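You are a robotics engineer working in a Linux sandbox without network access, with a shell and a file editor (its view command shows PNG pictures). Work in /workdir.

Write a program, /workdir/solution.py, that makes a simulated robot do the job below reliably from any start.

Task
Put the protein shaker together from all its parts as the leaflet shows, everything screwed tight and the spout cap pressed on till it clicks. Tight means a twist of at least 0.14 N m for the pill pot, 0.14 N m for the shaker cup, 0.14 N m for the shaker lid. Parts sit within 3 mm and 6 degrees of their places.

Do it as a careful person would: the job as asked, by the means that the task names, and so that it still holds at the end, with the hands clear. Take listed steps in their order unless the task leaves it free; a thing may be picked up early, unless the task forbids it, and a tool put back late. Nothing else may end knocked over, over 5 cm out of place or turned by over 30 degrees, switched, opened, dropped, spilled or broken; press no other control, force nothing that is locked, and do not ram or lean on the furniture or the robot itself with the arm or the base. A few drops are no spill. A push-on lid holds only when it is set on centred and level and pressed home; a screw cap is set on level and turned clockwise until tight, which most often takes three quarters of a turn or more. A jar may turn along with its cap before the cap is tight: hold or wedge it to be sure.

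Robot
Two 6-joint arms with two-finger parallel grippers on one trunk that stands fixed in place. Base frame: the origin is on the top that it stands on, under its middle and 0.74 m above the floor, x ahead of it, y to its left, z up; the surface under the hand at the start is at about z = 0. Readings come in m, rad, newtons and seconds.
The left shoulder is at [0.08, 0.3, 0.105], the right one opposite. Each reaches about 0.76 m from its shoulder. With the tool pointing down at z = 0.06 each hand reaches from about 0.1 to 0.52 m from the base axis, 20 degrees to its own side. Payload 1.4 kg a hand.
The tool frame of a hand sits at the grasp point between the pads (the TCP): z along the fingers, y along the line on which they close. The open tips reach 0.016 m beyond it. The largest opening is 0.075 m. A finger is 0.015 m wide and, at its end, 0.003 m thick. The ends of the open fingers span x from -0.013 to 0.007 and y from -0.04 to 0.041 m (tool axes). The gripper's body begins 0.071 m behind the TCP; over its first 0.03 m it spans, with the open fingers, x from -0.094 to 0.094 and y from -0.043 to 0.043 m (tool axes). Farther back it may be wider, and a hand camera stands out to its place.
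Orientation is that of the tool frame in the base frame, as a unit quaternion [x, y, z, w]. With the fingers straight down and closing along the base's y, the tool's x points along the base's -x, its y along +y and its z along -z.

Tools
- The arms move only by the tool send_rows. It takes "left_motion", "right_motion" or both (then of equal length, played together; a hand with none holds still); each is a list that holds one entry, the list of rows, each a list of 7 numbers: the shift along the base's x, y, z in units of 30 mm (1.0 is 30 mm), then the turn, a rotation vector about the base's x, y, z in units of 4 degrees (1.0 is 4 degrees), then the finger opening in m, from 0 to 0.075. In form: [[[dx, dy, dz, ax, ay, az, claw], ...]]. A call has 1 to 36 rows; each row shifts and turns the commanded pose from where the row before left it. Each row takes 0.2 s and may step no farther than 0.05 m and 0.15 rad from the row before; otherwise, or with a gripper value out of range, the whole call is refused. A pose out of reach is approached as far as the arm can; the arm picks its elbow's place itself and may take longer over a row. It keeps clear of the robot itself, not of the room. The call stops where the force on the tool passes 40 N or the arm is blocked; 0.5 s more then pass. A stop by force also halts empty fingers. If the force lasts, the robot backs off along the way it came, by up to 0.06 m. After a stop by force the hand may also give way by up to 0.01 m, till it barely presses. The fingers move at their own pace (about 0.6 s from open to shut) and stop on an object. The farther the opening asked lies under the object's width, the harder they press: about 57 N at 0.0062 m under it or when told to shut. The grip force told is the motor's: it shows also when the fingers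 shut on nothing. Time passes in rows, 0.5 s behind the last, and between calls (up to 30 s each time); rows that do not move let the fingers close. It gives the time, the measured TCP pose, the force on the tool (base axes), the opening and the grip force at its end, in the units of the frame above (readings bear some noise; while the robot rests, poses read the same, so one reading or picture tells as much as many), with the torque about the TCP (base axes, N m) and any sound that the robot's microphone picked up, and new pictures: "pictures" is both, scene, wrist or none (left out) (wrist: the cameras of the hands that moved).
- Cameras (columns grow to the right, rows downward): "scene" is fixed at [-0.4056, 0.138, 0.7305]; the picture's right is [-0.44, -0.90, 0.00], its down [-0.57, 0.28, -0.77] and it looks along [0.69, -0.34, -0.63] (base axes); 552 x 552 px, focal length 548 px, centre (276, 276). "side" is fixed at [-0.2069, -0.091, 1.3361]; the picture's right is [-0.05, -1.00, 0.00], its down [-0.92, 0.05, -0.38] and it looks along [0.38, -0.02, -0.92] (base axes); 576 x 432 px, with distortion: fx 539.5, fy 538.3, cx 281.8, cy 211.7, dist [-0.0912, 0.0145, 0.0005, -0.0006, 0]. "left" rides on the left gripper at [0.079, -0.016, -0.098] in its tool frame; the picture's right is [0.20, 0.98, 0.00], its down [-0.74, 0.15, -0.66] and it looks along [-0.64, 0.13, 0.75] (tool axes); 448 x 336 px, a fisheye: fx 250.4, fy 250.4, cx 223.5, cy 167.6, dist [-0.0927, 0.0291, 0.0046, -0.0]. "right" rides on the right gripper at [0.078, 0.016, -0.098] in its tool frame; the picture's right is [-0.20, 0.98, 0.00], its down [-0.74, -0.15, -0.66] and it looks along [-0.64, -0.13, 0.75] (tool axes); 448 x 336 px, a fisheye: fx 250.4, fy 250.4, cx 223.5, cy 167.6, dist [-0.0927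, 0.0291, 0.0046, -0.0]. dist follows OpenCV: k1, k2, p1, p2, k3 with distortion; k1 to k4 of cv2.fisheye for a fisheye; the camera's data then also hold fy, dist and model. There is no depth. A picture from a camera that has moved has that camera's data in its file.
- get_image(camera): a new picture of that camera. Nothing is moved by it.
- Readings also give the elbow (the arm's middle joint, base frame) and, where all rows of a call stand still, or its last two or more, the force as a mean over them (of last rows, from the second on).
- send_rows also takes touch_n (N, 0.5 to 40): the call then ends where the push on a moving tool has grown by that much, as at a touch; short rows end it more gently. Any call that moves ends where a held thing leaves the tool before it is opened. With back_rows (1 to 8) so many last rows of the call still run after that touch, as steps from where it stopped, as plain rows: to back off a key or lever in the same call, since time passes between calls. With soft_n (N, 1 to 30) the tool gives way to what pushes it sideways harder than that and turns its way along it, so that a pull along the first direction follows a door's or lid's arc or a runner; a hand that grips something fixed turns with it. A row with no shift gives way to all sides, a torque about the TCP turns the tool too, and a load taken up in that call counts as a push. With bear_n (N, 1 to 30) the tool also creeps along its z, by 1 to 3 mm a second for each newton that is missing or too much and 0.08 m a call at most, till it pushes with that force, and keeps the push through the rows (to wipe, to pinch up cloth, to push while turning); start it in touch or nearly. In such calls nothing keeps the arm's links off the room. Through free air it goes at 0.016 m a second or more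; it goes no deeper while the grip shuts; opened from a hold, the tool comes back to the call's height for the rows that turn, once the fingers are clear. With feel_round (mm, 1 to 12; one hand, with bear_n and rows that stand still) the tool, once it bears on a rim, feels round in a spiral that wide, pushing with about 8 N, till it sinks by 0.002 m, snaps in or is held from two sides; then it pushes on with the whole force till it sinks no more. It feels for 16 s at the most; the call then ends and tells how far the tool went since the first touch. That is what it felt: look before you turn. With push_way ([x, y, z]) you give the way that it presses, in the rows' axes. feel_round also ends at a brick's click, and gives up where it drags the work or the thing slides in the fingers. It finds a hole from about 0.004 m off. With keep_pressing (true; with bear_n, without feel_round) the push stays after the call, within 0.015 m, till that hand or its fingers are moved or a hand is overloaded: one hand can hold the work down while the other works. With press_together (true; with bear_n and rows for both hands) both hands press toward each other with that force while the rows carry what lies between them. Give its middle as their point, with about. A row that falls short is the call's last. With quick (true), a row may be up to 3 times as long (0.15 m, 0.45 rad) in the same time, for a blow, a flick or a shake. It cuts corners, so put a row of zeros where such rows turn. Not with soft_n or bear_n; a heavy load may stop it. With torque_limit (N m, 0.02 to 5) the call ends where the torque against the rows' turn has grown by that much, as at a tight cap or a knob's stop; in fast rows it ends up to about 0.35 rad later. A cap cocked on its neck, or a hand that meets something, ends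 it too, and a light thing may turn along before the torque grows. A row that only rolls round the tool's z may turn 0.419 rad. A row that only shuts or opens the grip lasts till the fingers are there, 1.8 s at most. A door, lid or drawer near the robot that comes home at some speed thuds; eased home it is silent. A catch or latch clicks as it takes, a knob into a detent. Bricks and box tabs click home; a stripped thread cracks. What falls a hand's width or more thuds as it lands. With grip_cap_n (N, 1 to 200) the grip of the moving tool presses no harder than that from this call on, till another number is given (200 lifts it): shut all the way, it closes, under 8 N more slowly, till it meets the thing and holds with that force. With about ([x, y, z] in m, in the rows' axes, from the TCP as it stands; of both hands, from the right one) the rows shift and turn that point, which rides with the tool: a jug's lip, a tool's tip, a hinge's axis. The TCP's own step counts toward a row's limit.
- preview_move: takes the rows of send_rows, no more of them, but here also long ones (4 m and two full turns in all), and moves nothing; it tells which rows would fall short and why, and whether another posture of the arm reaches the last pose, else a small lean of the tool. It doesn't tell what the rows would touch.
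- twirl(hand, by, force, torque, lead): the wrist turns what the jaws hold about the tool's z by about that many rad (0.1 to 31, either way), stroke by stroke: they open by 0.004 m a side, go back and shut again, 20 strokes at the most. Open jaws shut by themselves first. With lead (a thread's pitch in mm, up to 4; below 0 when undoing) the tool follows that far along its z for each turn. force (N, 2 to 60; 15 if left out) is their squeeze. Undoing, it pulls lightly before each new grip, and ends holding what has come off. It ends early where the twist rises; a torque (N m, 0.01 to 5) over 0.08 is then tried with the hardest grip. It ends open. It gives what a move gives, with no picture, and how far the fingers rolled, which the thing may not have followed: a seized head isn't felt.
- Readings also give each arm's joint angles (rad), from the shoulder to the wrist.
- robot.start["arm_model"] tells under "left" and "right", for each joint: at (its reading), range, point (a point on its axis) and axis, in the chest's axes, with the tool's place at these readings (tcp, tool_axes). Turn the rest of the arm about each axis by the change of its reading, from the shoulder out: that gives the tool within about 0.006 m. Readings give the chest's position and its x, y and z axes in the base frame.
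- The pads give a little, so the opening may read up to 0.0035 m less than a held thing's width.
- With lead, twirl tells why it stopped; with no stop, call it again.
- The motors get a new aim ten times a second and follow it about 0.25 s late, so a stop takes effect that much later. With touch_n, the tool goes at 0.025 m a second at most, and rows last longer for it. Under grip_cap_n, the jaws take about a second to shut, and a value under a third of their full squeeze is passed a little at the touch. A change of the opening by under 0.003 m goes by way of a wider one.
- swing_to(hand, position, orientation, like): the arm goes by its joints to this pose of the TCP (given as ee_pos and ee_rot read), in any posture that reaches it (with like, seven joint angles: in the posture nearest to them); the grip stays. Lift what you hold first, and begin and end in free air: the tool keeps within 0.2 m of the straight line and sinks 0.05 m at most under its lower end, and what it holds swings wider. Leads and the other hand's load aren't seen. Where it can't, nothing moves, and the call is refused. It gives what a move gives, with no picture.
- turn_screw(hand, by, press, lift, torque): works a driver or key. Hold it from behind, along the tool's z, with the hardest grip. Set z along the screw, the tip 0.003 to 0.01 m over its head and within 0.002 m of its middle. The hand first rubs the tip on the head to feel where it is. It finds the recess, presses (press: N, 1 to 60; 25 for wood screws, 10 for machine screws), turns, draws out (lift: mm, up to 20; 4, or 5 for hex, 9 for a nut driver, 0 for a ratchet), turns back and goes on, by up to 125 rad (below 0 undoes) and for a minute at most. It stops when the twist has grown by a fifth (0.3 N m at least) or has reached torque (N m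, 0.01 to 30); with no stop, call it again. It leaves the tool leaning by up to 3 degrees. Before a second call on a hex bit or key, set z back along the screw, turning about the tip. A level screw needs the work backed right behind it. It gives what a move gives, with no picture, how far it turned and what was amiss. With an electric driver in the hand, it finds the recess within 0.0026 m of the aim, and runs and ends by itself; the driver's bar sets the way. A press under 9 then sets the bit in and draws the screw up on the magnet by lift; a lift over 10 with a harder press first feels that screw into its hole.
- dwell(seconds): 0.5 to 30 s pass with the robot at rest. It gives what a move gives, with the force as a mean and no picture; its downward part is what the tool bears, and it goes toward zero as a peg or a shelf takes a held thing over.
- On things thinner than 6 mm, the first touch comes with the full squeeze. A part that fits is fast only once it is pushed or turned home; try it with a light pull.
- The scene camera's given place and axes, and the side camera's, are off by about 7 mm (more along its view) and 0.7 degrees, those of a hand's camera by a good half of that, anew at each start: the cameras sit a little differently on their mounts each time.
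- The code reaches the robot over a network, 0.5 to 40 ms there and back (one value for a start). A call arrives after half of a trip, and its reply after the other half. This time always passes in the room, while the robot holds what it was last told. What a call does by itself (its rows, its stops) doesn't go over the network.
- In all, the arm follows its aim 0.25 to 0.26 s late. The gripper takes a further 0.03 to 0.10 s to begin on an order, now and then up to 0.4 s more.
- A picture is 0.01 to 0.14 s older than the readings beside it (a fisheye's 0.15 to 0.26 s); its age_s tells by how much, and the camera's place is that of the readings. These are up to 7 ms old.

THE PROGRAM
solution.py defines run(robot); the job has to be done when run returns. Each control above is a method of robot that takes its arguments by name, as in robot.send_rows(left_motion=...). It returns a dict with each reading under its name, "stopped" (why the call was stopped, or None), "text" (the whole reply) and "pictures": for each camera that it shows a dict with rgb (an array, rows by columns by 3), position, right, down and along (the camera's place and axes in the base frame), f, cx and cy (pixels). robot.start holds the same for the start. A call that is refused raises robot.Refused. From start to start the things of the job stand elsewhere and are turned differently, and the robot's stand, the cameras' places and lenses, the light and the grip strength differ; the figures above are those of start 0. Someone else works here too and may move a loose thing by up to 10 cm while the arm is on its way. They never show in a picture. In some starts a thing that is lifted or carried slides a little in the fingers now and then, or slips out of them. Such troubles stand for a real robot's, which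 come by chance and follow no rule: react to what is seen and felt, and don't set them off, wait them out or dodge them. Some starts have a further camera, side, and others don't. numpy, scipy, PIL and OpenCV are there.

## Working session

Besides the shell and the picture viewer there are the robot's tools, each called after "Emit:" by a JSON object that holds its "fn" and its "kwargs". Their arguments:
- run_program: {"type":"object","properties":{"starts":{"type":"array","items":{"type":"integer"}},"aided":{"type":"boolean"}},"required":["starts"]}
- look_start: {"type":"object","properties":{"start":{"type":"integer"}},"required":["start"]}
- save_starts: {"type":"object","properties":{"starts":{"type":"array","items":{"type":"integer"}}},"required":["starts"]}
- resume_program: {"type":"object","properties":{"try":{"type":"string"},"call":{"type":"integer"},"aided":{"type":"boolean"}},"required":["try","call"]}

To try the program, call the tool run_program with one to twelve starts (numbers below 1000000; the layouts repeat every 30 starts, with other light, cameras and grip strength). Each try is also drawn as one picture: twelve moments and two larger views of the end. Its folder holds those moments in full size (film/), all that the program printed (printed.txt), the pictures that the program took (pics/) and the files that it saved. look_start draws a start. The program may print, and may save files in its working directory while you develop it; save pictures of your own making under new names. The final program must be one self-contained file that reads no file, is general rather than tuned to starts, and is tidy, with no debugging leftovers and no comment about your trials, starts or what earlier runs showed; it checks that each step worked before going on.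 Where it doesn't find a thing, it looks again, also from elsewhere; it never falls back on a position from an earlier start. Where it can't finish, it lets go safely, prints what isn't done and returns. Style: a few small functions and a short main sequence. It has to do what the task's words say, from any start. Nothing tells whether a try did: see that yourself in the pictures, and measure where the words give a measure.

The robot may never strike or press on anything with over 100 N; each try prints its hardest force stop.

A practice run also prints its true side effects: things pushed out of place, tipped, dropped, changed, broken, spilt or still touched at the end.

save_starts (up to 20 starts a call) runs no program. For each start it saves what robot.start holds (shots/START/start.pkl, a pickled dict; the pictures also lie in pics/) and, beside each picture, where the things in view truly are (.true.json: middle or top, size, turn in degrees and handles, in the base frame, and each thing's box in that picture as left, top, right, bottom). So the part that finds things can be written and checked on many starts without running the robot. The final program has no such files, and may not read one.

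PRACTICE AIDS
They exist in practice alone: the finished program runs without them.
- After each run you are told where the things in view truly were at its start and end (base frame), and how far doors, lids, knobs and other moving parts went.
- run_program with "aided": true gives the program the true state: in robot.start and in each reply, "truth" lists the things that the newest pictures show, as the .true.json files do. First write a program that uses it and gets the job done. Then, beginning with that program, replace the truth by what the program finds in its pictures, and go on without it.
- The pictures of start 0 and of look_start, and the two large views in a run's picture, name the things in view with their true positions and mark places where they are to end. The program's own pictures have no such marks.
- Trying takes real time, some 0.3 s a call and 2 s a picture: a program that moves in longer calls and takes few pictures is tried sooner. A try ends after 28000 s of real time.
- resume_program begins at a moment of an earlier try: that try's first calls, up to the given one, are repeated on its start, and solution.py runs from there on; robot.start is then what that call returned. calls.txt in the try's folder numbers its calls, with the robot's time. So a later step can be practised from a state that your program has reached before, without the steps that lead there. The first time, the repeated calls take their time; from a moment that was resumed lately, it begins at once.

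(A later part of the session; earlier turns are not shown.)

```bash
cd /workdir && cat src/3_vision.py src/4_finding.py
```

```text
# ---------------------------------------------------------------- fitting shapes to pictures

Sighting = namedtuple('Sighting', 'pose score height doubt')
TABLE = -0.17 - 0.1j  # the table's green, as the logarithms of red and blue over green


def camera_pose(picture):
    u, _, vt = np.linalg.svd(np.array([picture['right'], picture['down'], picture['along']]).T)
    return frame(picture['position'], u @ vt)


def ramp(value, zero, one):
    return np.clip((value - zero) / (one - zero), 0, 1)


def colour_cast(chroma):
    """How far off the table's colour is in a picture: it is the greenest of the common colours."""
    edges = np.linspace(-0.205, 0.205, 42)
    counts = np.histogram2d((chroma - TABLE).real, (chroma - TABLE).imag, [edges, edges])[0]
    red, blue = grid(edges[1:] - 0.005, edges[1:] - 0.005).T
    k = np.argmax((cv2.GaussianBlur(counts, (0, 0), 1.5).ravel() - 10) * np.exp(-12 * red - 6 * blue))
    return red[k] + 1j * blue[k] if counts.sum() > 5000 else 0


def colour_maps(image):
    """For each colour, how much each pixel looks like it, from 0 to 1."""
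    light = np.log(image + 4)
    chroma = light[..., 0] - light[..., 1] + 0.04 + 1j * (light[..., 2] - light[..., 1])
    chroma -= colour_cast(chroma[light[..., 1] > 3.7])
    strength = np.abs(chroma)

    def hue(angle, within):
        return ramp(np.abs(np.angle(chroma * np.exp(-1j * angle * DEG))) / DEG, within + 8, within)

    maps = {name: hue(angle, within) * ramp(strength, least, least + 0.12) for name, angle, within, least in
            (('red', -5, 15, 0.2), ('orange', -48, 16, 0.25), ('yellow', -80, 12, 0.2), ('teal', 180, 14, 0.25),
             ('blue', 130, 28, 0.2))}
    maps['green'] = hue(-150, 25) * ramp(strength, 0.05, 0.1) * ramp(strength, 0.5, 0.4)
    shade = light.max(-1) - np.average(light[..., 1], weights=maps['green'] * ramp(light[..., 1], 3.5, 4.2) + 1e-3)
    grey = ramp(strength, 0.25, 0.15) * (1 - maps['green'])
    maps['black'] = np.maximum(grey * ramp(shade, 0.4, 0.1), ramp(shade, -0.5, -0.9) * ramp(strength, 0.5, 0.35))
    maps['white'] = grey * ramp(shade, -0.3, 0.2)
    maps['paper'] = grey * ramp(shade, 0.15, 0.45)
    maps['green'] *= ramp(shade, -1.1, -0.8)
    return {name: values.astype(np.float32) for name, values in maps.items()}


class View:
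    """One picture with its lens and its camera's pose."""

    def __init__(self, picture, pose=None):
        self.pose = camera_pose(picture) if pose is None else pose
        self.f = np.array([picture['f'], picture.get('fy', picture['f'])])
        self.centre = np.array([picture['cx'], picture['cy']], float)
        self.k, self.fisheye = np.array(picture.get('dist', np.zeros(5))), picture.get('model') == 'fisheye'
        self.image = cv2.GaussianBlur(picture['rgb'].astype(np.float32), (0, 0), 0.6)
        self.gx, self.gy = (cv2.Sobel(self.image, cv2.CV_32F, 1 - k, k, scale=1 / 8) for k in (0, 1))
        self.noise = float(np.median(norm(self.gx, axis=2))) + 0.3
        self.free, self.arm = np.pad(np.ones(np.subtract(self.image.shape[:2], 4), np.float32), 2), None
        if self.fisheye:
            rows, columns = np.indices(self.free.shape)
            self.free[np.hypot(columns - self.centre[0], rows - self.centre[1]) > 0.96 * self.f[0]] = 0

    @cached_property
    def colours(self):
        return colour_maps(self.image)

    @property
    def eye(self):
        return self.pose[:3, 3]

    def project(self, points):
        v, k = (points - self.eye) @ self.pose[:3, :3], self.k
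        r = np.hypot(v[..., X], v[..., Y]) + 1e-12
        t = np.arctan2(r, v[..., Z]) if self.fisheye else r / np.maximum(v[..., Z], 1e-3)
        s = t**2 if self.fisheye else np.minimum(t**2, 1)
        bent = t * (1 + s * (k[0] + s * (k[1] + s * k[2] * self.fisheye)))
        return v[..., :2] * (bent / r)[..., None] * self.f + self.centre

    def at(self, image, uv):
        where = np.asarray(uv, np.float32).reshape(len(uv), -1, 2)
        values = [cv2.remap(image, where[k:k + 30000], None, cv2.INTER_LINEAR) for k in range(0, len(uv), 30000)]
        return np.concatenate(values).reshape(uv.shape[:-1] + image.shape[2:])

    def normals(self, points, tangents):
        t = self.project(points + 1e-4 * tangents) - self.project(points)
        return t[..., ::-1] * [-1, 1] / (norm(t, axis=-1, keepdims=True) + 1e-12)

    def edge(self, uv, n):
        """How strong the picture's edge is across the normals n."""
        gx, gy = self.at(self.gx, uv), self.at(self.gy, uv)
        across = norm(gx * n[..., :1] + gy * n[..., 1:], axis=-1)
        return np.maximum(across - norm(gy * n[..., :1] - gx * n[..., 1:], axis=-1), 0)

    def support(self, points, normals, shifts):
        """How well the picture's edges bear out an outline, for each of many shifts of it."""
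        some = slice(None, None, len(points) // 70 + 1)
        e = self.edge(self.project(points[some] + shifts[:, None]), normals[some])
        return (e / (e + 6 * self.noise)).mean(1)

    def match(self, points, normals, reach):
        """Pixels along each normal to the best edge within reach, and that edge's weight."""
        s = np.arange(-reach - 0.5, reach + 0.6, 0.5)
        e = self.edge(self.project(points)[:, None] + s[:, None] * normals[:, None], normals[:, None])
        inner = e[:, 1:-1]
        worth = ((inner >= e[:, :-2]) & (inner > e[:, 2:])) * inner**2 / (inner**2 + (4 * self.noise)**2)
        i, k = np.arange(len(e)), np.argmax(worth * np.exp(-(s[1:-1] / reach)**2), 1)
        a, b, c = e[i, k], e[i, k + 1], e[i, k + 2]
        return s[k + 1] + np.clip(0.25 * (a - c) / (a - 2 * b + c - 1e-9), -0.25, 0.25), worth[i, k]


def unhidden(view, points, others):
    """Which points are in the picture and not behind other shapes."""
    shown = view.at(view.free, view.project(points)) > 0.5
    for other, where in others:
        shown &= ~other.hides(apply(inv(where), points), apply(inv(where), view.eye), -0.3 * MM)
    return shown


def outline(view, shape, pose, others=()):
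    """The edges of a shape that neither itself nor other shapes hide: points, and their normals in the picture."""
    eye = apply(inv(pose), view.eye)
    points, tangents = shape.lines(eye, 3 * norm(eye) / view.f[0])
    shown = ~shape.hides(points, eye, 0.3 * MM)
    points = apply(pose, points)
    shown &= unhidden(view, points, others)
    return points[shown], view.normals(points[shown], tangents[shown] @ pose[:3, :3].T)


def refine(view, edges, pose, pivot, leeway):
    """Moves a pose till the edges that belong to it lie on the picture's.

    Gives the pose, the share of the edges that were found, and the covariance of its twist about the pivot."""
    prior, moved = np.diag(np.array(leeway)**-2.0), np.zeros(6)
    for reach in (3, 3, 2, 2, 1.5, 1.5):
        points, normals = edges(pose)
        if len(points) < 12:
            return pose, 0.0, inv(prior)
        off, found = view.match(points, normals, reach)
        uv, middle = view.project(points), apply(pose, pivot)
        J = np.stack([((view.project(points + 1e-5 * e) - uv) * normals).sum(1) / 1e-5 for e in np.eye(3)], 1)
        J, step = np.c_[J, np.cross(points - middle, J)], np.zeros(6)
        for _ in range(3):
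            weight = found / (1 + (3 * (off - J @ step) / reach)**2)
            doubt = inv(J.T @ (J * weight[:, None]) + prior)
            step = doubt @ (J.T @ (weight * off) - prior @ moved)
        pose, moved = nudge(step, middle) @ pose, moved + step
    return pose, weight.mean(), doubt


def fit(view, shape, pose, spread, others=(), lean=0.05):
    """Finds a shape within about spread of a pose."""
    points, normals = outline(view, shape, pose, others)
    if len(points) < 12:
        return Sighting(pose, 0.0, 0.0, None)
    ray = points.mean(0) - view.eye
    axes = np.linalg.svd(ray[None])[2]
    across = np.linspace(-spread, spread, 2 * min(int(0.7 * spread * view.f[0] / norm(ray)) + 1, 18) + 1)
    shifts = grid(np.linspace(-spread, spread, 5), across, across) @ axes
    best = shifts[np.argmax(view.support(points, normals, shifts) * (1 - 0.05 * norm(shifts, axis=1) / spread))]
    height = apply(inv(pose), points)[:, Z].mean()
    pose, score, doubt = refine(view, lambda T: outline(view, shape, T, others), shift(*best) @ pose,
                                np.array([0, 0, height]), [spread] * 3 + [lean, lean, 0.3])
    return Sighting(pose, score, height, doubt[:5, :5])


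def find_mount(picture, tool, opening):
    """The pose of a hand's camera in the tool frame, set right by where it sees its own fingers."""
    view = View(picture, inv(tool) @ camera_pose(picture))
    fingers = [(FINGER + [0, opening / 2, 0]) * [1, side, 1] for side in (-1, 1)]
    points, tangents = map(np.vstack, zip(*(line(a, b, MM) for f in fingers for a, b in zip(f, f[1:]))))
    shifts = grid(*[np.arange(-13, 14) * MM] * 3)
    start = shift(*shifts[np.argmax(view.support(points, view.normals(points, tangents), shifts))])
    pose, score, _ = refine(view, lambda T: (apply(T, points), view.normals(apply(T, points), tangents)), start,
                            np.zeros(3), [0.004] * 3 + [0.003] * 3)
    return inv(pose) @ view.pose, score


# ---------------------------------------------------------------- finding things anywhere on the table

CELL = 0.004
MAP_X, MAP_Y = np.arange(-0.1, 0.85, CELL), np.arange(-0.75, 0.75, CELL)
MAP = grid(MAP_X, MAP_Y, [0.0]).reshape(len(MAP_X), len(MAP_Y), 3)


def seen_from_above(view, colour, height):
    """A map of where a level plane is seen in a colour."""
    return view.at(view.colours[colour] * view.free, view.project(MAP + [0, 0, height]))


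def contrast(view, part, pose, others=()):
    """How much more of the part's colour there is within its outline than round it."""
    middle, reach = np.array([0, 0, part.height / 2]), np.hypot(part.reach, part.height / 2) + 0.006
    eye = apply(inv(pose), view.eye)
    axes, across = np.linalg.svd((middle - eye)[None])[2], np.linspace(-reach, reach, 40)
    plane = middle + grid([0.0], across, across) @ axes
    behind = eye + (plane - eye) * (1 + reach / norm(middle - eye))
    inside = part.shape.hides(behind, eye, 0).reshape(40, 40)
    around = cv2.dilate(inside.astype(np.uint8), np.ones((7, 7))).astype(bool) & ~inside
    points = apply(pose, eye + (plane - eye) * (1 - 0.5 * reach / norm(middle - eye)))
    shown = unhidden(view, points, others).reshape(40, 40)
    if (inside & shown).sum() < 0.4 * inside.sum() or not (around & shown).any():
        return 0.0
    colour = view.at(view.colours[part.colour], view.project(points)).reshape(40, 40)
    return (colour[inside & shown].mean() - colour[around & shown].mean()) * ((inside & shown).sum() / inside.sum())**0.5


def explained(view, shape, pose, others):
    """How much of the picture's edges a shape accounts for; lines that fall together count once."""
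    points, normals = outline(view, shape, pose, others)
    if len(points) < 12:
        return -np.inf
    uv = view.project(points)
    e = view.edge(uv[:, None] + np.array([-0.7, 0, 0.7])[:, None] * normals[:, None], normals[:, None]).max(1)
    return ((e / (e + 6 * view.noise) - 0.25) / np.exp(-cdist(uv, uv, 'sqeuclidean') / 8).sum(1)).sum()


def fit_part(view, part, pose, spread, others, lean):
    """Finds a part within about spread of a pose, whichever way it is turned."""
    def support(T):
        points, normals = outline(view, part.shape, T, others)
        return view.support(points, normals, near).max() if len(points) > 12 else 0

    if part.round:
        return fit(view, part.shape, pose, spread, others, lean)
    near = grid(*[np.linspace(-1, 1, 11) * min(spread, 0.02)] * 2, [0.0])
    seen = fit(view, part.shape, max(pose @ turn(Z, ROUND * DEG), key=support), spread, others, lean)
    best = max(seen.pose @ turn(Z, np.arange(0, 360, 6) * DEG), key=lambda T: explained(view, part.shape, T, others))
    return seen if np.allclose(best, seen.pose) else fit(view, part.shape, best, 0.004, others, lean / 2)


def blobs(view, part, wanted):
    """The middles of the patches of a part's colour and about its size, the likeliest first."""
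    low = min((part.height - part.coloured) / 2, 0.025)
    levels = part.coloured + low, max(part.coloured + low, part.height - 0.05)
    colour = np.minimum(*(seen_from_above(view, part.colour, z) for z in levels))
    patches = cv2.morphologyEx((colour > 0.4).astype(np.uint8), cv2.MORPH_CLOSE, np.ones((3, 3)))
    _, _, boxes, middles = cv2.connectedComponentsWithStats(patches)
    found, green = [], cv2.blur(seen_from_above(view, 'green', 0), (round(2 * part.radius / CELL) + 12,) * 2)
    for box, (j, i) in zip(boxes[1:], np.round(middles[1:]).astype(int)):
        slant = norm((MAP[i, j] - view.eye)[:2]) / view.eye[Z]
        misfit = abs(np.log(CELL * box[2:4].max() / (part.radius + part.reach + slant * low)))
        if misfit < 0.8 and wanted(MAP[i, j]):
            found.append((misfit - 2 * green[i, j], i, j))
    return [MAP[i, j] for _, i, j in sorted(found)]


def candidates(view, part, others, wanted):
    """Where a picture shows something like a part, at places that are wanted: (likeness, pose) for each."""
    found = []
    for blob in blobs(view, part, wanted)[:4]:
        seen = fit_part(view, part, shift(*blob), 0.012 + 0.12 * part.height + (part.reach - part.radius) / 2, others, 0.03)
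        middle = apply(seen.pose, np.array([0, 0, seen.height]))
        stretch = (view.eye[Z] - seen.height) / (view.eye[Z] - middle[Z])
        place = view.eye + (middle - view.eye) * stretch
        likeness = seen.score * contrast(view, part, seen.pose, others) * np.exp(-((stretch - 1) / 0.12)**2)
        found.append((likeness, shift(*place[:2]) @ turn(Z, heading(seen.pose))))
    return found


def leaflet_support(view, poses):
    """How well a picture shows a leaflet at each pose: paper within its outline, none round it, table before it."""
    def sample(colour, up, along):
        up, along = grid(up, along).T
        points = np.c_[0.13 * up * np.where(up < 0, 2, 1), 0.21 * along, 0.265 * np.maximum(up, 0)]
        return view.at(colour * view.free, view.project(apply(poses, points))).mean(1)

    wide, high = np.linspace(-0.9, 0.9, 7), np.linspace(0.1, 0.9, 5)
    paper, green = (cv2.blur(view.colours[name], (5, 5)) for name in ('paper', 'green'))
    facing = apply(inv(poses), view.eye[None])[:, 0] @ [-0.265, 0, 0.13] > 0
    return facing * (sample(paper, high, wide) + sample(paper - green, [0.04], wide)
                     + sample(green - paper, [-0.05], wide) + sample(paper, [0.95], wide) - sample(paper, [1.06], wide)
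                     + sample(paper, high, [-0.94, 0.94]) - sample(paper, high, [-1.07, 1.07]))


class Surroundings:
    """The leaflets, walls round the table but at its front, and low clutter wherever it has not been seen bare.

    The leaflet's pose is at the middle of its lower edge, with x pointing into it. A second one stands to its right."""

    BOARD = Shape(boxes=[(turn(Y, np.arctan2(0.13, 0.265)), np.array([0, -1.0, 0]), np.array([0.01, 0.21, 0.295]))])

    def __init__(self, views):
        self.leaflet, self.bare = np.eye(4), np.zeros(MAP.shape[:2], np.uint8)
        self.place_leaflet(views, np.arange(0.2, 0.7, 0.02), np.arange(-0.4, 0.6, 0.02), np.arange(-30, 121, 5))
        self.review(views)
        self.table = np.any([seen_from_above(view, 'green', 0) > 0.5 for view in views if not view.fisheye], 0)
        self.mark_bare(False)

    def place_leaflet(self, views, *ranges):
        x, y, angle = grid(*ranges).T
        poses = self.leaflet @ shift(x, y) @ turn(Z, angle * DEG)
        self.leaflet = poses[np.argmax(sum(leaflet_support(view, poses) for view in views))]

    def review(self, views):
        self.place_leaflet(views, *[np.linspace(-0.04, 0.04, 17)] * 2, np.arange(-6, 7))

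    def mark_bare(self, cells):
        self.bare |= cells
        self.clear = CELL * cv2.distanceTransform(np.pad(self.bare[1:-1, 1:-1], 1), cv2.DIST_L2, 5)
        table = cv2.morphologyEx(self.table | self.bare, cv2.MORPH_OPEN, np.ones((15, 15))) > 0
        free = np.vstack([MAP[table][:, :2], grid([-0.2, 0.3], [-0.42, 0.42])])
        self.walls = ConvexHull(np.vstack([free, free - 0.3 * self.leaflet[:2, X]])).equations

    def in_front(self, point):
        x, y, _ = apply(inv(self.leaflet), point)
        return x < (0.01 if y < 0.21 else 0.19) and min(norm(point[:2] - [0.06, y]) for y in (-0.3, 0.3)) < 0.8

    def distance(self, points):
        x, y, z = np.moveaxis(apply(inv(self.leaflet), points), -1, 0)
        board = np.maximum.reduce([(0.13 * z - 0.265 * x) / 0.295, z - 0.265, y - 0.21])
        cell = np.clip(np.round((points - MAP[0, 0])[..., :2] / CELL).astype(int), 0, np.subtract(self.bare.shape, 1))
        clutter = np.hypot(self.clear[cell[..., X], cell[..., Y]], np.maximum(z - 0.03, 0))
        walls = -(points[..., :2] @ self.walls[:, :2].T + self.walls[:, 2]).max(-1)
        return np.minimum.reduce([board - 0.01, 0.19 - x, walls - 0.03, points[..., X] + 0.2, clutter])
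```

```bash
cd /workdir && cat src/5_arm.py src/6_bench.py
```

```text
# ---------------------------------------------------------------- the arms

STIFFNESS = np.array([400, 480, 320, 13, 13, 13])

# An arm's errors, as expected and their spread: six joints, the sag of the wrist, the base's place and its lean.
ERRORS = np.r_[np.array([0, 0.5, 0.3, 0, 0, 0, 0.8]) * DEG, 0, 0, 0, 0, -0.9 * DEG]
ERROR_SPREAD = np.r_[np.array([0.5, 0.7, 0.7, 2, 2, 4, 0.3]) * DEG, 0.009, 0.006, 0.003, 0.4 * DEG, 0.4 * DEG]


class Arm:
    """One arm. Its poses are true ones: the errors of its joints' readings, as far as known, are allowed for."""

    def __init__(self, robot, name, errors):
        self.robot, self.name, self.errors, self.side = robot, name, errors, 1 if name == 'left' else -1
        self.plinth, self.reply, self.opening = shift(0.06, 0.3 * self.side, 0.1053), robot.start, OPEN
        self.aim, self.target, self.rest, self.load, self.held = self.reading, self.pose, self.q, None, None
        self.mount, _ = find_mount(robot.start['pictures'][name], self.reading, self.read('width'))

    def read(self, what):
        return np.array(self.reply[f'{self.name}_{what}'])

    @property
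    def joints(self):
        """The angles as read."""
        a = np.delete(self.read('joint angles'), 2) - [0, 0, 0, 0, np.pi / 2, 0]
        return a * [-self.side, 1, 1, 1, -self.side, -self.side]

    @property
    def reading(self):
        return chain(self.joints, self.plinth)[-1]

    @property
    def base(self):
        return self.plinth @ nudge(np.r_[self.errors[7:], 0], np.zeros(3))

    @property
    def q(self):
        return self.joints + self.error(self.joints)

    @property
    def pose(self):
        return chain(self.q, self.base)[-1]

    def error(self, q):
        """True less read angles."""
        return self.errors[:6] + self.errors[6] * sag(q)

    def solve(self, poses):
        """The true angles for poses of the tool; NaN where they are out of reach."""
        q = angles(poses, self.base)
        read = q - self.error(q)
        return np.where(np.all((read > LOWEST + 0.04) & (read < HIGHEST - 0.04), -1, keepdims=True), q, np.nan)

    def jacobian(self, q, point):
        """How a point that rides with the tool shifts, and how it turns, with each joint."""
        joints = [(T[:3, axis], T[:3, 3]) for T, axis in zip(chain(q, self.base), AXES)]
        return np.array([np.r_[np.cross(axis, point - origin), axis] for axis, origin in joints]).T

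    def balls(self, q, opening, skip=()):
        """Centres and radii of balls that cover the arm and what it carries."""
        fingers = [(FINGER_BALLS + [0, opening / 2, 0, 0]) * [1, side, 1, 1] for side in (-1, 1)]
        hand = [HAND_BALLS * [1, -self.side, 1, 1]] + fingers
        if self.load and self.load not in skip:
            cover = cover_of(self.load)
            hand.append(np.c_[apply(self.held, cover[:, :3]), cover[:, 3]])
        frames, links = chain(q, self.base), {**LINK_BALLS, 6: np.vstack(hand)}
        return (np.concatenate([apply(frames[k], b[:, :3]) for k, b in links.items()], -2),
                np.concatenate([b[:, 3] for b in links.values()]))

    def send(self, aims, rest=1, **options):
        """Plays read poses as rows, and then rests. Raises Trouble if the arm is stopped or falls short."""
        steps = [difference(A, B) / ([0.03] * 3 + [4 * DEG] * 3) for A, B in zip([self.aim, *aims], aims)]
        rows = [[*map(float, step), float(self.opening)] for step in steps + [np.zeros(6)] * rest]
        self.aim = aims[-1] if len(aims) else self.aim
        for first in range(0, len(rows), 36):
            self.reply = self.robot.send_rows(**{f'{self.name}_motion': [rows[first:first + 36]]}, **options)
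            if self.reply['stopped'] or 'out of reach' in self.reply['text']:
                self.aim, self.target = self.reading, self.pose
                raise Trouble(f"the {self.name} arm stopped: {self.reply['stopped'] or 'out of reach'}")

    def follow(self, path, pace=1.0, push=0.0, **options):
        """Goes through closely spaced true angles. With push, the tool bears down with that many newtons."""
        if np.isnan(path).any():
            raise Trouble(f'the {self.name} arm cannot reach')
        poses = chain(path, self.base)[-1]
        self.target = poses[-1]
        bearing = np.array([-push * self.jacobian(q, T[:3, 3])[Z] / STIFFNESS for q, T in zip(path, poses)])
        path = np.vstack([angles(self.aim, self.plinth), (path - self.error(path) + bearing)[1:]])
        poses = chain(path, self.plinth)[-1]
        steps = np.array([difference(A, B) for A, B in zip(poses, poses[1:])])
        effort = np.maximum(norm(steps[:, :3], axis=1) / 0.035, norm(steps[:, 3:], axis=1) / 0.125) / pace
        done = np.r_[0, np.cumsum(effort + 1e-9)]
        marks = np.linspace(0, done[-1], int(done[-1]) + 2)[1:]
        path = np.stack([np.interp(marks, done, joint) for joint in path.T], 1)
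        self.send(chain(path, self.plinth)[-1], **options)

    def glide(self, pose, **options):
        """Goes to a pose on a straight line."""
        start = self.target
        twist = difference(start, pose)
        poses = np.array([nudge(s * twist, start[:3, 3]) @ start for s in np.linspace(0, 1, 12)])
        self.follow(angles(poses, self.base), **options)

    def home_in(self, pose, axes=(1, 1, 1), pace=0.3):
        """Glides to a pose, and makes up along some axes for what the readings say the load is still off."""
        self.glide(pose, pace=pace)
        for _ in range(5):
            miss = ((pose - self.pose) @ (np.eye(4) if self.load is None else self.held))[:3, 3] * axes
            if norm(miss * [1, 1, 0.4]) < 0.0004:
                break
            self.aim = shift(*-0.8 * miss) @ self.aim
            self.glide(pose, rest=0)

    def grip(self, opening, force=200, **options):
        self.opening = min(opening, OPEN)
        self.send([], grip_cap_n=force, **options)

    def view(self, fresh=True):
        """A picture from the hand's camera, with the hand itself masked out."""
        if fresh:
            self.send([], pictures='wrist')
        view = View(self.reply['pictures'][self.name], self.mount)
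        finger = np.vstack([FINGER, [(0.008, 0.022, -0.07), (-0.045, 0, -0.07)]]) + [0, self.read('width') / 2, 0]
        for body in (finger, finger * [1, -1, 1], grid([-0.09, 0.008], np.linspace(-0.06, 0.06, 5), [-0.068, -0.1])):
            cv2.fillConvexPoly(view.free, cv2.convexHull(np.round(view.project(body)).astype(np.int32)), 0)
        view.free = cv2.erode(view.free, np.ones((3, 3)))
        view.arm, view.read = self, self.joints
        self.place(view)
        return view

    def place(self, view):
        """Sets the camera's pose of one of this arm's pictures by what is known now, and gives its true angles."""
        q = view.read + self.error(view.read)
        view.pose = chain(q, self.base)[-1] @ self.mount
        return q


def sag(q):
    """How the joints of the wrist give way to the weight of the hand."""
    pitch, swing, shares = q[..., 1:4].sum(-1), q[..., 4], np.zeros_like(q)
    shares[..., 3], shares[..., 4] = np.sin(pitch) * np.cos(swing), 0.55 * np.cos(pitch) * np.sin(swing)
    return shares


def cover_of(part):
    """Balls (x, y, z, radius) that cover a part."""
    heights = np.linspace(0.01, max(part.height - 0.015, 0.01), int(part.height / 0.025) + 1)
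    return np.array([(0, 0, z, part.radius) for z in heights]
                    + [(x, 0, z1 / 2, r1) for _, r1, _, z1, x in part.shape.tubes if x])


# ---------------------------------------------------------------- what is known of the bench

class Bench:
    """The arms and all that stands round them.

    A Kalman filter keeps the errors of the arms' joints and the places of the parts, from what the hands see."""

    def __init__(self, robot):
        self.robot, self.state = robot, np.r_[ERRORS, ERRORS, np.zeros(2 * len(PARTS))]
        self.doubt = np.diag(np.r_[ERROR_SPREAD, ERROR_SPREAD, np.ones(2 * len(PARTS))]**2)
        self.arms = [Arm(robot, 'left', self.state[:12]), Arm(robot, 'right', self.state[12:24])]
        self.shaker, self.standing, self.done = stack(PARTS[:1]), {}, 1
        self.fixed = [name for name in ('scene', 'side') if name in robot.start['pictures']]
        self.views = [View(robot.start['pictures'][name]) for name in self.fixed]
        self.views += [arm.view(fresh=False) for arm in self.arms]
        self.surroundings = Surroundings(self.views)

    def other(self, arm):
        return self.arms[arm is self.arms[0]]

    @property
    def floor(self):
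        """The height that the arms keep above: that of the cup as long as it is not known where it stands."""
        known = CUP in [*self.standing, *PARTS[:self.done], *(arm.load for arm in self.arms)]
        return 0.02 if known else 0.17

    def slot(self, part):
        return 24 + 2 * (PARTS.index(part) if part in PARTS else 0) + np.arange(2)

    def pose(self, part):
        return shift(*self.state[self.slot(part)]) @ turn(Z, self.standing[part])

    def note(self, part, pose, doubt):
        """Takes a part to stand at a pose, and forgets where it stood."""
        k = self.slot(part)
        self.doubt[k], self.doubt[:, k] = 0, 0
        self.state[k], self.doubt[k, k], self.standing[part] = pose[:2, 3], doubt**2, heading(pose)

    def sensitivity(self, view, part, point):
        """How the place and the lean that a hand's camera sees of a part depend on the state."""
        arm, q = view.arm, view.arm.place(view)
        H, J, base = np.zeros((5, len(self.state))), arm.jacobian(q, point)[:5], np.eye(5)
        base[:3, 3:] = np.cross(np.eye(3)[:2], point - arm.base[:3, 3]).T
        H[:, 12 * self.arms.index(arm) + np.arange(12)] = -np.c_[J, J @ sag(q), base]
        H[[X, Y], self.slot(part)] = 1
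        return H

    def learn(self, view, part, seen):
        """Takes in a sighting of a part that stands on the table, unless it cannot be one."""
        point = apply(seen.pose, np.array([0, 0, seen.height]))
        H, ray = self.sensitivity(view, part, point), np.r_[point - view.eye, 0, 0]
        miss = np.r_[point - self.pose(part)[:3, 3] - [0, 0, seen.height], -seen.pose[Y, Z], seen.pose[X, Z]]
        noise = seen.doubt + np.outer(ray, ray) * 0.012**2 + np.diag([(0.0045 * norm(ray))**2] * 3 + [0.015**2] * 2)
        weights = inv(H @ self.doubt @ H.T + noise)
        if miss @ weights @ miss > 25:
            return False
        gain = self.doubt @ H.T @ weights
        self.state += gain @ miss
        self.doubt -= gain @ H @ self.doubt
        self.standing[part] = self.standing[part] if part.round else heading(seen.pose)
        return True

    def hiding(self, but):
        """The shapes that may hide things in a picture."""
        return [(Surroundings.BOARD, self.surroundings.leaflet)] + [
            (part.shape, self.pose(part)) for part in self.standing if part not in but]

    def measure(self, view, near=0.42):
        """Measures the parts that a hand's picture shows where they are thought to be, and names them."""
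        seen = set()
        self.doubt[range(24), range(24)] += (0.01 * np.tile(ERROR_SPREAD, 2))**2
        for part in sorted(self.standing, key=lambda p: norm(self.pose(p)[:3, 3] - view.eye)):
            pose = self.pose(part)
            H = self.sensitivity(view, part, pose[:3, 3])[:3]
            if norm(pose[:3, 3] + [0, 0, part.height] - view.eye) < near:
                spread = 0.004 + 2 * np.sqrt(np.trace(H @ self.doubt @ H.T))
                sighting = fit_part(view, part, pose, min(spread, 0.03), self.hiding([part]), 0.05)
                if sighting.score > 0.33 and self.learn(view, part, sighting):
                    seen.add(part)
        view.arm.place(view)
        return seen

    def map_table(self, view):
        """Marks the table as bare where a hand's picture shows it so, and round the parts."""
        bare = (seen_from_above(view, 'green', 0) > 0.5) & (norm(MAP - view.eye, axis=-1) < 0.6)
        for part in self.standing:
            bare |= norm(MAP - self.pose(part)[:3, 3], axis=-1) < part.reach + 0.03
        self.surroundings.mark_bare(bare)

    def room(self, arm, q, *args, **options):
        """How far the arm keeps from everything, and its joints from their stops."""
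        slack = np.minimum(q - LOWEST, HIGHEST - q).min(-1) - 0.06
        return np.fmin(self.gaps(arm, q, *args, **options).min(-1), 0.15 * slack)

    def gaps(self, arm, q, opening=OPEN, skip=(), floor=-0.03, other=None):
        """How far each ball of the arm keeps from everything at the angles q; -1 where they are NaN."""
        valid = ~np.isnan(q).any(-1)
        centres, radii = arm.balls(q[valid], opening, skip)
        posts = np.array([(0.06, 0.3 * arm.side, 0.062, 0.15), (0.06, -0.3 * arm.side, 0.062, 0.15), (-0.01, 0, 0.05, 0.7)]
                         + [(x, y, r, part.height) for part in self.standing if part not in skip
                            for x, y, _, r in self.footprint(part)])
        aside = np.hypot(centres[..., X, None] - posts[:, X], centres[..., Y, None] - posts[:, Y]) - posts[:, 2]
        above = centres[..., Z, None] - posts[:, 3]
        gaps = np.where(np.minimum(aside, above) > 0, np.hypot(aside, above), np.maximum(aside, above))
        gaps[:, 4:, 0] = np.minimum(gaps[:, 4:, 0], norm(centres[:, 4:, None] - centres[:, None, :2], axis=-1).min(-1) - 0.04)
        gaps[:, :7, 0] = 1
        floor = np.where(np.arange(len(radii)) < BODY, max(floor, -0.004), floor)
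        gaps = np.minimum.reduce([gaps.min(-1), centres[..., Z] - floor, self.surroundings.distance(centres)])
        partner = self.other(arm)
        places, sizes = partner.balls(partner.q if other is None else other, partner.opening, skip)
        apart = (cdist(centres.reshape(-1, 3), places) - sizes - shyness(sizes)).min(1).reshape(gaps.shape)
        gaps = np.minimum(gaps, apart - shyness(radii))
        every = np.full(valid.shape + radii.shape, -1.0)
        every[valid] = gaps - radii
        return every

    def footprint(self, part):
        cover = cover_of(part)
        cover = cover[np.unique(cover[:, X], return_index=True)[1]]
        return np.c_[apply(self.pose(part), cover[:, :3]), cover[:, 3]]


def shyness(radii):
    """How much further the robot wants balls of its two arms apart; the fingers may come close."""
    return 0.009 * ramp(radii, 0.013, 0.02)


# ---------------------------------------------------------------- getting about

def carry(arm, foot, side):
    """The pose of the tool, with a given heading, that has the load upright with its foot at a point."""
    return shift(*np.transpose(foot)) @ turn(Z, side - heading(inv(arm.held))) @ inv(arm.held)


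def stations(arm):
    """Angles of the arm with the hand well above the table."""
    bearing, reach, z, tilt, swing = grid(np.arange(-100, 101, 20) * DEG, [0.16, 0.24, 0.32, 0.4], [0.15, 0.24, 0.33],
                                          np.array([0, 20, 45]) * DEG, np.array([-60, 0, 60]) * DEG).T
    q = arm.solve(shift(*arm.base[:2, 3], z) @ turn(Z, bearing) @ shift(reach) @ turn(Z, swing) @ turn(Y, np.pi - tilt))
    return q[~np.isnan(q).any(1)]


class Pathfinder:
    """Finds ways for an arm that keep clear of everything. The shaker, with loose things in it, stays upright."""

    MARGIN = 0.012

    def __init__(self, bench, arm):
        self.bench, self.arm = bench, arm

    def gaps(self, q):
        arm = self.arm
        return self.bench.gaps(arm, q, arm.load.width if arm.load else arm.opening, floor=self.bench.floor)

    def steadied(self, q):
        if self.arm.load is not self.bench.shaker:
            return q
        tool = chain(q, self.arm.base)[-1]
        return self.arm.solve(carry(self.arm, (tool @ self.arm.held)[:, :3, 3], heading(tool)))

    def walk(self, a, b):
        return self.steadied(np.linspace(a, b, int(np.abs(a - b).max() / 0.06) + 2))

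    def survey(self, a, b):
        """The angles along a leg, the gaps there, and the least gaps allowed so soon after its start."""
        q = self.walk(a, b)
        gaps, gone = self.gaps(q), np.linspace(0, norm((a - b) * LEVERS), len(q))[:, None]
        return q, gaps, np.minimum(self.MARGIN, gaps[0] + 0.02 * gone), np.minimum(self.MARGIN, gaps[-1] + 0.02 * gone[::-1])

    def toll(self, a, b):
        _, gaps, leaving, arriving = self.survey(a, b)
        blocked = gaps.min() < -0.5 or (gaps < np.minimum(leaving, arriving) - 0.003).any()
        return np.inf if blocked else 1 + 4 * np.exp(-gaps.min(1) / 0.02).mean()

    def cheapest(self, nodes):
        """The best way from the first node to the second. Tolls are worked out only for legs that seem to pay."""
        cost, known = cdist(nodes * LEVERS, nodes * LEVERS) + 0.1, set()
        while True:
            total, before = dijkstra(cost, indices=1, return_predecessors=True)
            if np.isinf(total[0]):
                return None
            way = [0]
            while way[-1] != 1:
                way.append(before[way[-1]])
            legs = list(zip(way, way[1:]))
            if known.issuperset(legs):
                return np.vstack([self.walk(nodes[a], nodes[b]) for a, b in legs])
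            for a, b in set(legs) - known:
                cost[a, b] = cost[b, a] = cost[a, b] * self.toll(nodes[a], nodes[b])
                known |= {(a, b), (b, a)}

    def explore(self, ends):
        """Grows a tree of ways from each end at random till they meet, and gives the nodes that join them."""
        chance, trees = np.random.default_rng(0), [[[end]] for end in ends]
        for k in range(2500):
            aim = ends[k % 2] + chance.normal(size=6) * chance.uniform(0.1, 1.2)
            aim, met = self.steadied(np.clip(aim, LOWEST + 0.12, HIGHEST - 0.12)[None])[0], []
            for tree in (trees[k % 2], trees[1 - k % 2]) if not np.isnan(aim).any() else ():
                way = tree[np.argmin(norm((np.array([way[-1] for way in tree]) - aim) * LEVERS, axis=1))]
                q, gaps, leaving, _ = self.survey(way[-1], aim)
                free = np.cumprod((gaps >= leaving).all(1)).sum()
                if free < 2:
                    break
                aim = q[free - 1]
                tree.append(way + [aim])
                met += tree[-1][1:]
                if free == len(q) and tree is not trees[k % 2]:
                    return np.array(met)
        raise Trouble(f'no free way for the {self.arm.name} arm')

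    def route(self, goal):
        """Closely spaced angles from where the arm is to the goal."""
        arm = self.arm
        ends = np.array([arm.q, goal])
        raised = arm.solve(shift(z=np.array([0.04, 0.08, 0.12]))[:, None] @ chain(ends, arm.base)[-1]).reshape(-1, 6)
        free = self.steadied(stations(arm))
        free = free[np.argsort(cdist(free, ends).sum(1))]
        free = free[self.gaps(free).min(1) > 0.025]
        nodes = np.vstack([ends, raised[self.gaps(raised).min(1) > 0], free[:20], free[20::12]])
        way = self.cheapest(nodes)
        way = self.cheapest(np.vstack([nodes, self.explore(ends)])) if way is None else way
        if way is None:
            raise Trouble(f'no free way for the {arm.name} arm')
        return way


def travel(bench, arm, pose):
    goal = arm.solve(pose)
    if np.isnan(goal).any():
        raise Trouble(f'the {arm.name} arm cannot reach')
    if np.abs(goal - arm.q).max() > 0.02:
        arm.follow(Pathfinder(bench, arm).route(goal), pace=0.35 if arm.load is bench.shaker else 0.8, rest=2)
        arm.aim = arm.reading


def resting_place(bench, arm):
    """Angles at which the arm is folded up, clear of things and out of the other's way."""
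    bearing, reach, z, tilt = grid(np.arange(-90, 91, 10) * DEG, [0.15, 0.19], [0.24, 0.3, 0.36], [35 * DEG, 50 * DEG]).T
    poses = shift(*arm.base[:2, 3], z) @ turn(Z, bearing) @ shift(reach) @ turn(Y, np.pi - tilt)
    q, away = arm.solve(poses), np.minimum(arm.side * poses[:, Y, 3], 0.35)
    return q[np.argmax(np.minimum(bench.room(arm, q), 0.04) + 0.15 * away - 0.01 * np.abs(bearing) - 0.02 * z)]


def park(bench, arm):
    arm.rest = resting_place(bench, arm)
    travel(bench, arm, chain(arm.rest, arm.base)[-1])


# ---------------------------------------------------------------- looking for the parts

def identify(bench, parts, views):
    """Notes each part where most of the pictures show it; of two parts that claim one place, the likelier."""
    claims, others = [], bench.hiding(parts)
    taken = [bench.pose(part)[:3, 3] for part in bench.standing if part not in parts]
    for part in parts:
        found = [(k, *candidate) for k, view in enumerate(views)
                 for candidate in candidates(view, part, others, bench.surroundings.in_front) if candidate[0] > 0.08]
        for _, own, pose in found:
            votes = {k: like for k, like, T in sorted(found, key=lambda f: f[1]) if norm((T - pose)[:3, 3]) < 0.04}
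            claims.append((sum(like**2 for like in votes.values()) + own**2, part, pose))
    missing = set(parts)
    for weight, part, pose in sorted(claims, key=lambda claim: -claim[0]):
        if part in missing and weight > 0.04 and all(norm(pose[:3, 3] - place) > 0.045 for place in taken):
            bench.note(part, pose, 0.02)
            missing.remove(part)
            taken.append(pose[:3, 3])


def look_round(bench, arm, points, count, been):
    """Takes pictures of points on the table from several sides, the least seen first."""
    views, weights = [], np.ones(len(points))
    for _ in range(count):
        q = stations(arm)
        q = q[bench.room(arm, q, floor=bench.floor) > 0.03]
        x, y, z = np.moveaxis(apply(inv(chain(q, arm.base)[-1] @ arm.mount), points), -1, 0)
        shown = (np.abs(x) < z) & (-0.65 * z < y) & (y < np.where(np.abs(x) < 0.15 * z, 0.4, -0.1) * z)
        worth = shown * ramp(np.sqrt(x**2 + y**2 + z**2), 0.6, 0.25)
        k = np.argmax(np.sqrt(worth @ weights + 0.01) * np.minimum(cdist(q, been + [arm.q]).min(1), 1.5))
        been.append(q[k])
        weights *= 1 - 0.6 * worth[k]
        arm.follow(Pathfinder(bench, arm).route(q[k]), rest=2)
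        views.append(arm.view())
    park(bench, arm)
    return views


def search(bench, parts, count):
    """Finds parts and measures their places, looking from further places while one is missing."""
    middle = grid(np.arange(0.15, 0.5, 0.15), [-0.15, 0.15], [0.0])
    anywhere = np.array([p for p in MAP[::20, ::20].reshape(-1, 3) if bench.surroundings.in_front(p)])
    been, views = {arm: [] for arm in bench.arms}, []
    for attempt in range(3):
        for arm in bench.arms:
            park(bench, arm)
        views += [View(bench.robot.get_image(camera=name)['pictures'][name]) for name in bench.fixed]
        identify(bench, parts, views)
        points = [bench.pose(part)[:3, 3] for part in parts if part in bench.standing]
        points = np.vstack(points + [anywhere if attempt or not points else middle[:len(points) - 1]])
        close = [view for arm in bench.arms for view in look_round(bench, arm, points, count + attempt, been[arm])]
        views += close
        identify(bench, parts, views)
        seen = set().union(*(bench.measure(view) for view in close))
        for view in close:
            view.arm.place(view)
            bench.map_table(view)
        parts = [part for part in parts if part not in seen]
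        if not parts:
            return views
    if not set(parts) <= set(bench.standing):
        raise Trouble('cannot find the ' + ' or the '.join(part.name for part in parts))
    return views


def survey(bench):
    """Finds everything, and with that the errors of the arms."""
    parts = [bench.shaker] + PARTS[1:]
    identify(bench, parts, bench.views)
    for arm in bench.arms:
        bench.map_table(*look_round(bench, arm, grid([0.05, 0.15], arm.side * np.array([0.48, 0.56]), [0.0]), 1, []))
    bench.surroundings.review(search(bench, parts, 6))
```

```bash
cd /workdir && cat src/dev.py build.sh dry.sh fake.py tools.py ed.py replay.py why.py whylib.py
```

```text
# ================================================================ practice only
import pickle, time as _time, traceback
np.set_printoptions(precision=1, suppress=True, linewidth=200)
LOG = []
TN = {'scoop': 'powder scoop', 'divider': 'pill divider', 'cup': 'shaker cup', 'lid': 'shaker lid', 'shaker': 'powder pot'}
TRUTH = {}
class Spy:
    def __init__(s, robot):
        s.robot, s.start, s.Refused = robot, robot.start, robot.Refused
        s.keep('start', {}, robot.start)
    def keep(s, name, kw, r):
        LOG.append((name, kw, r))
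        for t in r.get('truth') or []: TRUTH[t['name']] = t
        x = [l for l in r['text'].split('\n') if not l.startswith(('left_', 'right_', 'chest', 'time', 'right joints', 'left joints', 'truth', 'taken'))]
        if any(x) and name != 'start': print(f'   #{len(LOG)-1} TEXT', ' / '.join(x)[:300])
        return r
    def __getattr__(s, name):
        return lambda **kw: s.keep(name, kw, getattr(s.robot, name)(**kw))
def true_pose(part):
    t = TRUTH[TN.get(part.name, part.name)]; yaw = np.radians(t['yaw'] + 90 * (part is DIVIDER))
    return shift(*t['centre'][:2], t['foot_top_z'][0]) @ turn(Z, yaw) @ shift(-{LOOP: 0.013, DIVIDER: 0.005}.get(part, 0))
def tshow(*parts):
    if TRUTH: print('      true', ' | '.join(f"{p.name} {true_pose(p)[:3,3]*1e3} yaw {TRUTH[TN.get(p.name,p.name)]['yaw']} tilt {TRUTH[TN.get(p.name,p.name)]['tilt']}" for p in parts))
def status(arm, tag=''):
    d = difference(arm.aim, arm.reading)
    print(f'   #{len(LOG)-1} {arm.name[0]} {tag} p', arm.pose[:3, 3] * 1e3, 'hd %.1f' % np.degrees(heading(arm.pose)), 'e', d[:3] * 1e3, np.degrees(d[3:]), 'F', arm.read('force'), 'T', arm.read('ft_torque').tolist(), 'w', arm.read('width'), arm.read('grasp_force'))
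_run = run
def run(robot):
    t = _time.process_time()
    try: _run(Spy(robot))
    except Exception: print(traceback.format_exc()[-900:])
    print('calls', len(LOG), 'cpu %.0f' % (_time.process_time() - t))
    if not globals().get('REPLAY'): pickle.dump(LOG, open('log.pkl', 'wb'))
def trace(tag, arm, part, off):
    r = arm.reply; d = difference(arm.aim, arm.reading); s = ''
    if TRUTH and r.get('truth') and TN.get(part.name, part.name) in [t['name'] for t in r['truth']]:
        part = PILL_POT if part.name == 'shaker' else part
        below = {SCOOP: POWDER_POT, PILL_POT: POWDER_POT, DIVIDER: PILL_POT, CUP: PILL_POT, CAP: LID}.get(part, CUP)
        a, b = (TRUTH[TN.get(p.name, p.name)] for p in (part, below))
        s = f"true {((true_pose(part) - true_pose(below))[:3, 3] - [0, 0, part.seat - below.seat]) * 1e3} tilt {a['tilt']} {b['tilt']} yaw {a['yaw']} {b['yaw']}"
    print(f'   #{len(LOG)-1} {arm.name[0]} {tag}', off * 1e3, 'lag', d[:3] * 1e3, 'Fz', arm.read('force')[2], 'Tz', arm.read('ft_torque')[2], 'w', arm.read('width'), s)
def note_load(arm, seen, across, along, change, slid):
    if slid: print(f'   #{len(LOG)-1} SLID', across * 1e3, along * 1e3, 'lean %.1f' % np.degrees(np.arccos(min(change[2, 2], 1))), 'score %.2f' % seen.score)
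def note_eye(view, shaker, seen, off):
    if VERBOSE: print(f'        {view.arm.name[0]} eye s {shaker.score:.2f} {seen.score:.2f}', off * 1e3)
VERBOSE = True
#!/bin/bash
# ./build.sh extra files -> solution.py
cd /workdir; cat src/[1-7]_*.py "$@" > solution.py; python3 -m py_compile solution.py
#!/bin/bash
cd /workdir; A=(); B=(); i=0; for s in "$@"; do if (( i++ % 2 )); then B+=($s); else A+=($s); fi; done
(OMP_NUM_THREADS=1 python3 fake.py "${A[@]}" > /tmp/a.txt 2>&1 & OMP_NUM_THREADS=1 python3 fake.py "${B[@]}" > /tmp/b.txt 2>&1; wait); cat /tmp/a.txt /tmp/b.txt | grep -v '^ *File\|^$\|^ *[~^]\+$\|^    [a-z]' | sed 's/Traceback (most recent call last)://'
# kinematic dry run without pictures: python3 fake.py starts...
import sys, time; from tools import *
REPLAY=True
exec(open('solution.py').read())
class Fake:
    Refused=ValueError
    def __init__(s,k):
        s.start=load(k); s.start['pictures'].pop('side') if os.environ.get('NOSIDE') else 0; s.start['truth']=list(truth(k).values()); s.r=dict(s.start); s.r['text']=''; s.r['text']=''; s.r['stopped']=None; s.r['truth']=None; s.n=0
    def send_rows(s,**kw):
        r=dict(s.r)
        for h in ('left','right'):
            for row in kw.get(h+'_motion',[[]])[0]:
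                assert np.linalg.norm(row[:3])*.03<.05 and np.linalg.norm(row[3:6])*np.radians(4)<.15,row
                r[h+'_ee_pos']=np.array(r[h+'_ee_pos'])+np.array(row[:3])*.03
                r[h+'_ee_rot']=(Rotation.from_rotvec(np.radians(4)*np.array(row[3:6]))*Rotation.from_quat(r[h+'_ee_rot'])).as_quat()
            sd=1 if h=='left' else -1; q=angles(frame(np.array(r[h+'_ee_pos']),Rotation.from_quat(r[h+'_ee_rot']).as_matrix()),shift(0.06,0.3*sd,0.1053))
            r[h+'_joint angles']=[-sd*q[0],q[1],0,q[2],q[3],-sd*q[4]+np.pi/2,-sd*q[5]]
        s.r=r; return r
def survey(b):
    global B; B=b
    for p in [b.shaker]+PARTS[1:]: b.note(p,true_pose(p),0.003)
    S=b.surroundings; bare=np.ones(MAP.shape[:2],bool)
    x,y,_=np.moveaxis(apply(inv(S.leaflet),MAP.reshape(-1,3)).reshape(MAP.shape),-1,0)
    bare=(x<0)&(cv2.morphologyEx(S.table.astype(np.uint8),cv2.MORPH_CLOSE,np.ones((41,41)))>0)
    mine=[TN.get(p.name,p.name) for p in PARTS]
    for n,t in TRUTH.items():
        if n not in mine and 'leaflet' not in n: bare&=norm(MAP[...,:2]-t['centre'][:2],axis=-1)>min(max(t['size'][:2])/2,0.05)
    S.mark_bare(bare)
    for a in b.arms: park(b,a)
Bench.measure=lambda s,v,near=0:list(s.standing)
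_view=Arm.view
Arm.view=lambda s,fresh=True:None if fresh else _view(s,False)
sight=lambda bench,view,part,pose,spread,others=():Sighting(pose,1,0,None)
off_seat=lambda bench,part,pose,seat,views:(pose[:3,3]-seat,np.zeros((3,3)))
check_seated=lambda *a:None
sight_load=lambda *a,**k:None
close_on=lambda arm,part,force=0:arm.grip(0)
trace=lambda *a:None
_wind=wind
def wind(arm,r,foot,stroke,most,*a): _wind(arm,r,foot,stroke,min(most,2),*a); return True
_rel=relocate
def relocate(b,p,w):
    r=_rel(b,p,w); print('relocate',p.name,r,end='; '); return r
_pick=pick
def pick(b,p,c): print(f'{p.name} {c.arm.name[0]}{c.tilt/DEG:.0f} {c.room*1e3:.0f}',end='; '); _pick(b,p,c)
_p=print
def print(*a,**k):
    if a and a[0]!='==': _p(*[round(x,3) if isinstance(x,float) else x for x in a],**{'end':'; ',**k})
exec(open("dbg.py").read())
for k in sys.argv[1:]: TRUTH.clear(); LOG.clear(); _p('\nstart',k,end=': '); run(Fake(int(k)))
import pickle, json, numpy as np, cv2, glob, os
from PIL import Image
def load(s): return pickle.load(open(f'/workdir/shots/{s}/start.pkl','rb'))
def truth(s):
    T={}
    for f in glob.glob(f'/workdir/shots/{s}/pics/*.true.json'):
        for t in json.load(open(f))['things']: T.setdefault(t['name'],t)
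    return T
def sheet(ims,cols,fn,scale=1.0):
    h=max(i.shape[0] for i in ims); w=max(i.shape[1] for i in ims)
    rows=(len(ims)+cols-1)//cols
    S=np.zeros((rows*h,cols*w,3),np.uint8)
    for k,i in enumerate(ims):
        S[(k//cols)*h:(k//cols)*h+i.shape[0],(k%cols)*w:(k%cols)*w+i.shape[1]]=i
    if scale!=1: S=cv2.resize(S,None,fx=scale,fy=scale,interpolation=cv2.INTER_CUBIC if scale>1 else cv2.INTER_AREA)
    Image.fromarray(S).save(fn)
def log(run): return pickle.load(open(f'/workdir/runs/{run}/log.pkl','rb'))
def crop(im,c,h,s):
    M=np.array([[s,0,s*(h-c[0])],[0,s,s*(h-c[1])]],float)
    return cv2.warpAffine(im,M,(int(2*h*s),int(2*h*s)),flags=cv2.INTER_CUBIC)
def gam(im,g=0.7): return (255*(im/255.)**g).astype(np.uint8)
def sub(f,a,b,n=1):
    f='/workdir/src/'+f if '/' not in f else f
    s=open(f).read(); assert s.count(a)>=1,(f,a); assert n==0 or s.count(a)==n,(f,a,s.count(a)); open(f,'w').write(s.replace(a,b))
# python3 replay.py RUN [first_call last_call]: re-runs solution.py on the recorded replies, draws the fits
import sys; from tools import *
RUN=sys.argv[1]; REC=log(RUN); LO_,HI_=(int(sys.argv[2]),int(sys.argv[3])) if len(sys.argv)>3 else (0,-1)
class Done(BaseException): pass
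class Fake:
    Refused=ValueError
    def __init__(s): s.start=REC[0][2]; s.k=0
    def __getattr__(s,name):
        def f(**kw):
            s.k+=1
            if s.k>=len(REC) or (HI_>0 and s.k>HI_): raise Done
            if REC[s.k][0]!=name or set(kw)!=set(REC[s.k][1]): print('DIVERGED at',s.k,name,set(kw),set(REC[s.k][1])); raise Done
            return REC[s.k][2]
        return f
REPLAY=True
src=sys.argv[4] if len(sys.argv)>4 else 'solution.py'
exec(compile(open(src).read(),src,'exec'))
IMS=[]; _fit=fit; F=Fake()
def fit(view,shape,pose,spread,others=(),**kw):
    s=_fit(view,shape,pose,spread,others,**kw)
    if LO_<=F.k<=HI_ and s.doubt is not None:
        P0,_=outline(view,shape,pose,others); P,_=outline(view,shape,s.pose,others)
        if len(P):
            uv=view.project(P); c=(uv.min(0)+uv.max(0))/2; h=max(np.ptp(uv,axis=0).max()/2+10,25); z=110/h
            im=gam(crop(np.clip(view.image,0,255).astype(np.uint8),c,h,z)).copy()[:219,:219]
            for u in (uv-c+h)*z: cv2.circle(im,(int(round(u[0])),int(round(u[1]))),1,(255,255,0),-1)
            cv2.putText(im,f'#{F.k} s{s.score:.2f} {(s.pose-pose)[:3,3]*1e3}',(2,14),0,0.38,(255,255,255),1); IMS.append(im)
    return s
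try: run(F)
except Done: pass
if IMS: sheet(IMS[:24],6 if len(IMS)>4 else 4,'v/a.png')
# python3 why.py RUN : replays, and at the end shows the map and why the current part can't be fetched
import sys
src=open('replay.py').read().split("IMS=[]")[0]
exec(src)
_B=Bench.__init__
def init(s,r):
    global B; B=s; _B(s,r)
Bench.__init__=init
VERBOSE=False
import io,contextlib
with contextlib.redirect_stdout(io.StringIO()):
    try: run(Fake())
    except Done: pass
exec(open('whylib.py').read())
show(B)
def blame(b,arm,q,opening,skip,**kw):
    g=b.gaps(arm,q[None],opening,skip,**kw)[0]; k=g.argmin()
    if g[k]==-1: return 'unreachable'
    c,r=arm.balls(q,opening,skip)
    return f'ball {k} at {c[k]*1e3} r{r[k]*1e3:.0f} gap {g[k]*1e3:.0f} surr {(b.surroundings.distance(c[k])-r[k])*1e3:.0f} slack {np.minimum(q-LOWEST,HIGHEST-q).min():.2f}'
def show(b,part=None):
    S=b.surroundings; im=np.zeros(MAP.shape,np.uint8); im[S.table>0]=(0,60,0); im[S.bare>0]=(0,140,0)
    im[S.distance(MAP+[0,0,0.25])<0]+=np.uint8([100,0,0])
    im=cv2.resize(im[::-1,::-1],None,fx=2,fy=2,interpolation=0)
    px=lambda p:(int((MAP_Y[-1]-p[1])/CELL*2),int((MAP_X[-1]-p[0])/CELL*2))
    for p in b.standing:
        for x,y,_,r in b.footprint(p): cv2.circle(im,px((x,y)),int(r/CELL*2),(255,255,255),1)
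        cv2.putText(im,p.name[:6],px(b.pose(p)[:2,3]),0,0.35,(255,255,0))
    for n,t in TRUTH.items(): cv2.circle(im,px(t['centre']),2,(255,0,255),-1)
    for a in b.arms:
        for c,r in zip(*a.balls(a.q,a.opening)): cv2.circle(im,px(c),int(r/CELL*2),(90,90,255),1)
    Image.fromarray(im).save('v/b.png')
    part=part or PARTS[b.done]
    print({p.name:(b.pose(p)[:2,3]*1e3).round() for p in b.standing})
    if part in b.standing:
      for arm in b.arms:
        for tilt in part.tilts:
            c=best_pick(b,arm,part,tilt); T=b.pose(part)@grasps(part.grip_x,part.grip_z,c.side,tilt)
            print(arm.name,round(tilt/DEG),'seat %.3f'%seat_rooms(b,arm,part,grasps(0,part.grip_z,0,tilt))[1].max(),'pick %.3f'%c.room,blame(b,arm,arm.solve(T),gape(part),[part],other=b.other(arm).rest))
```

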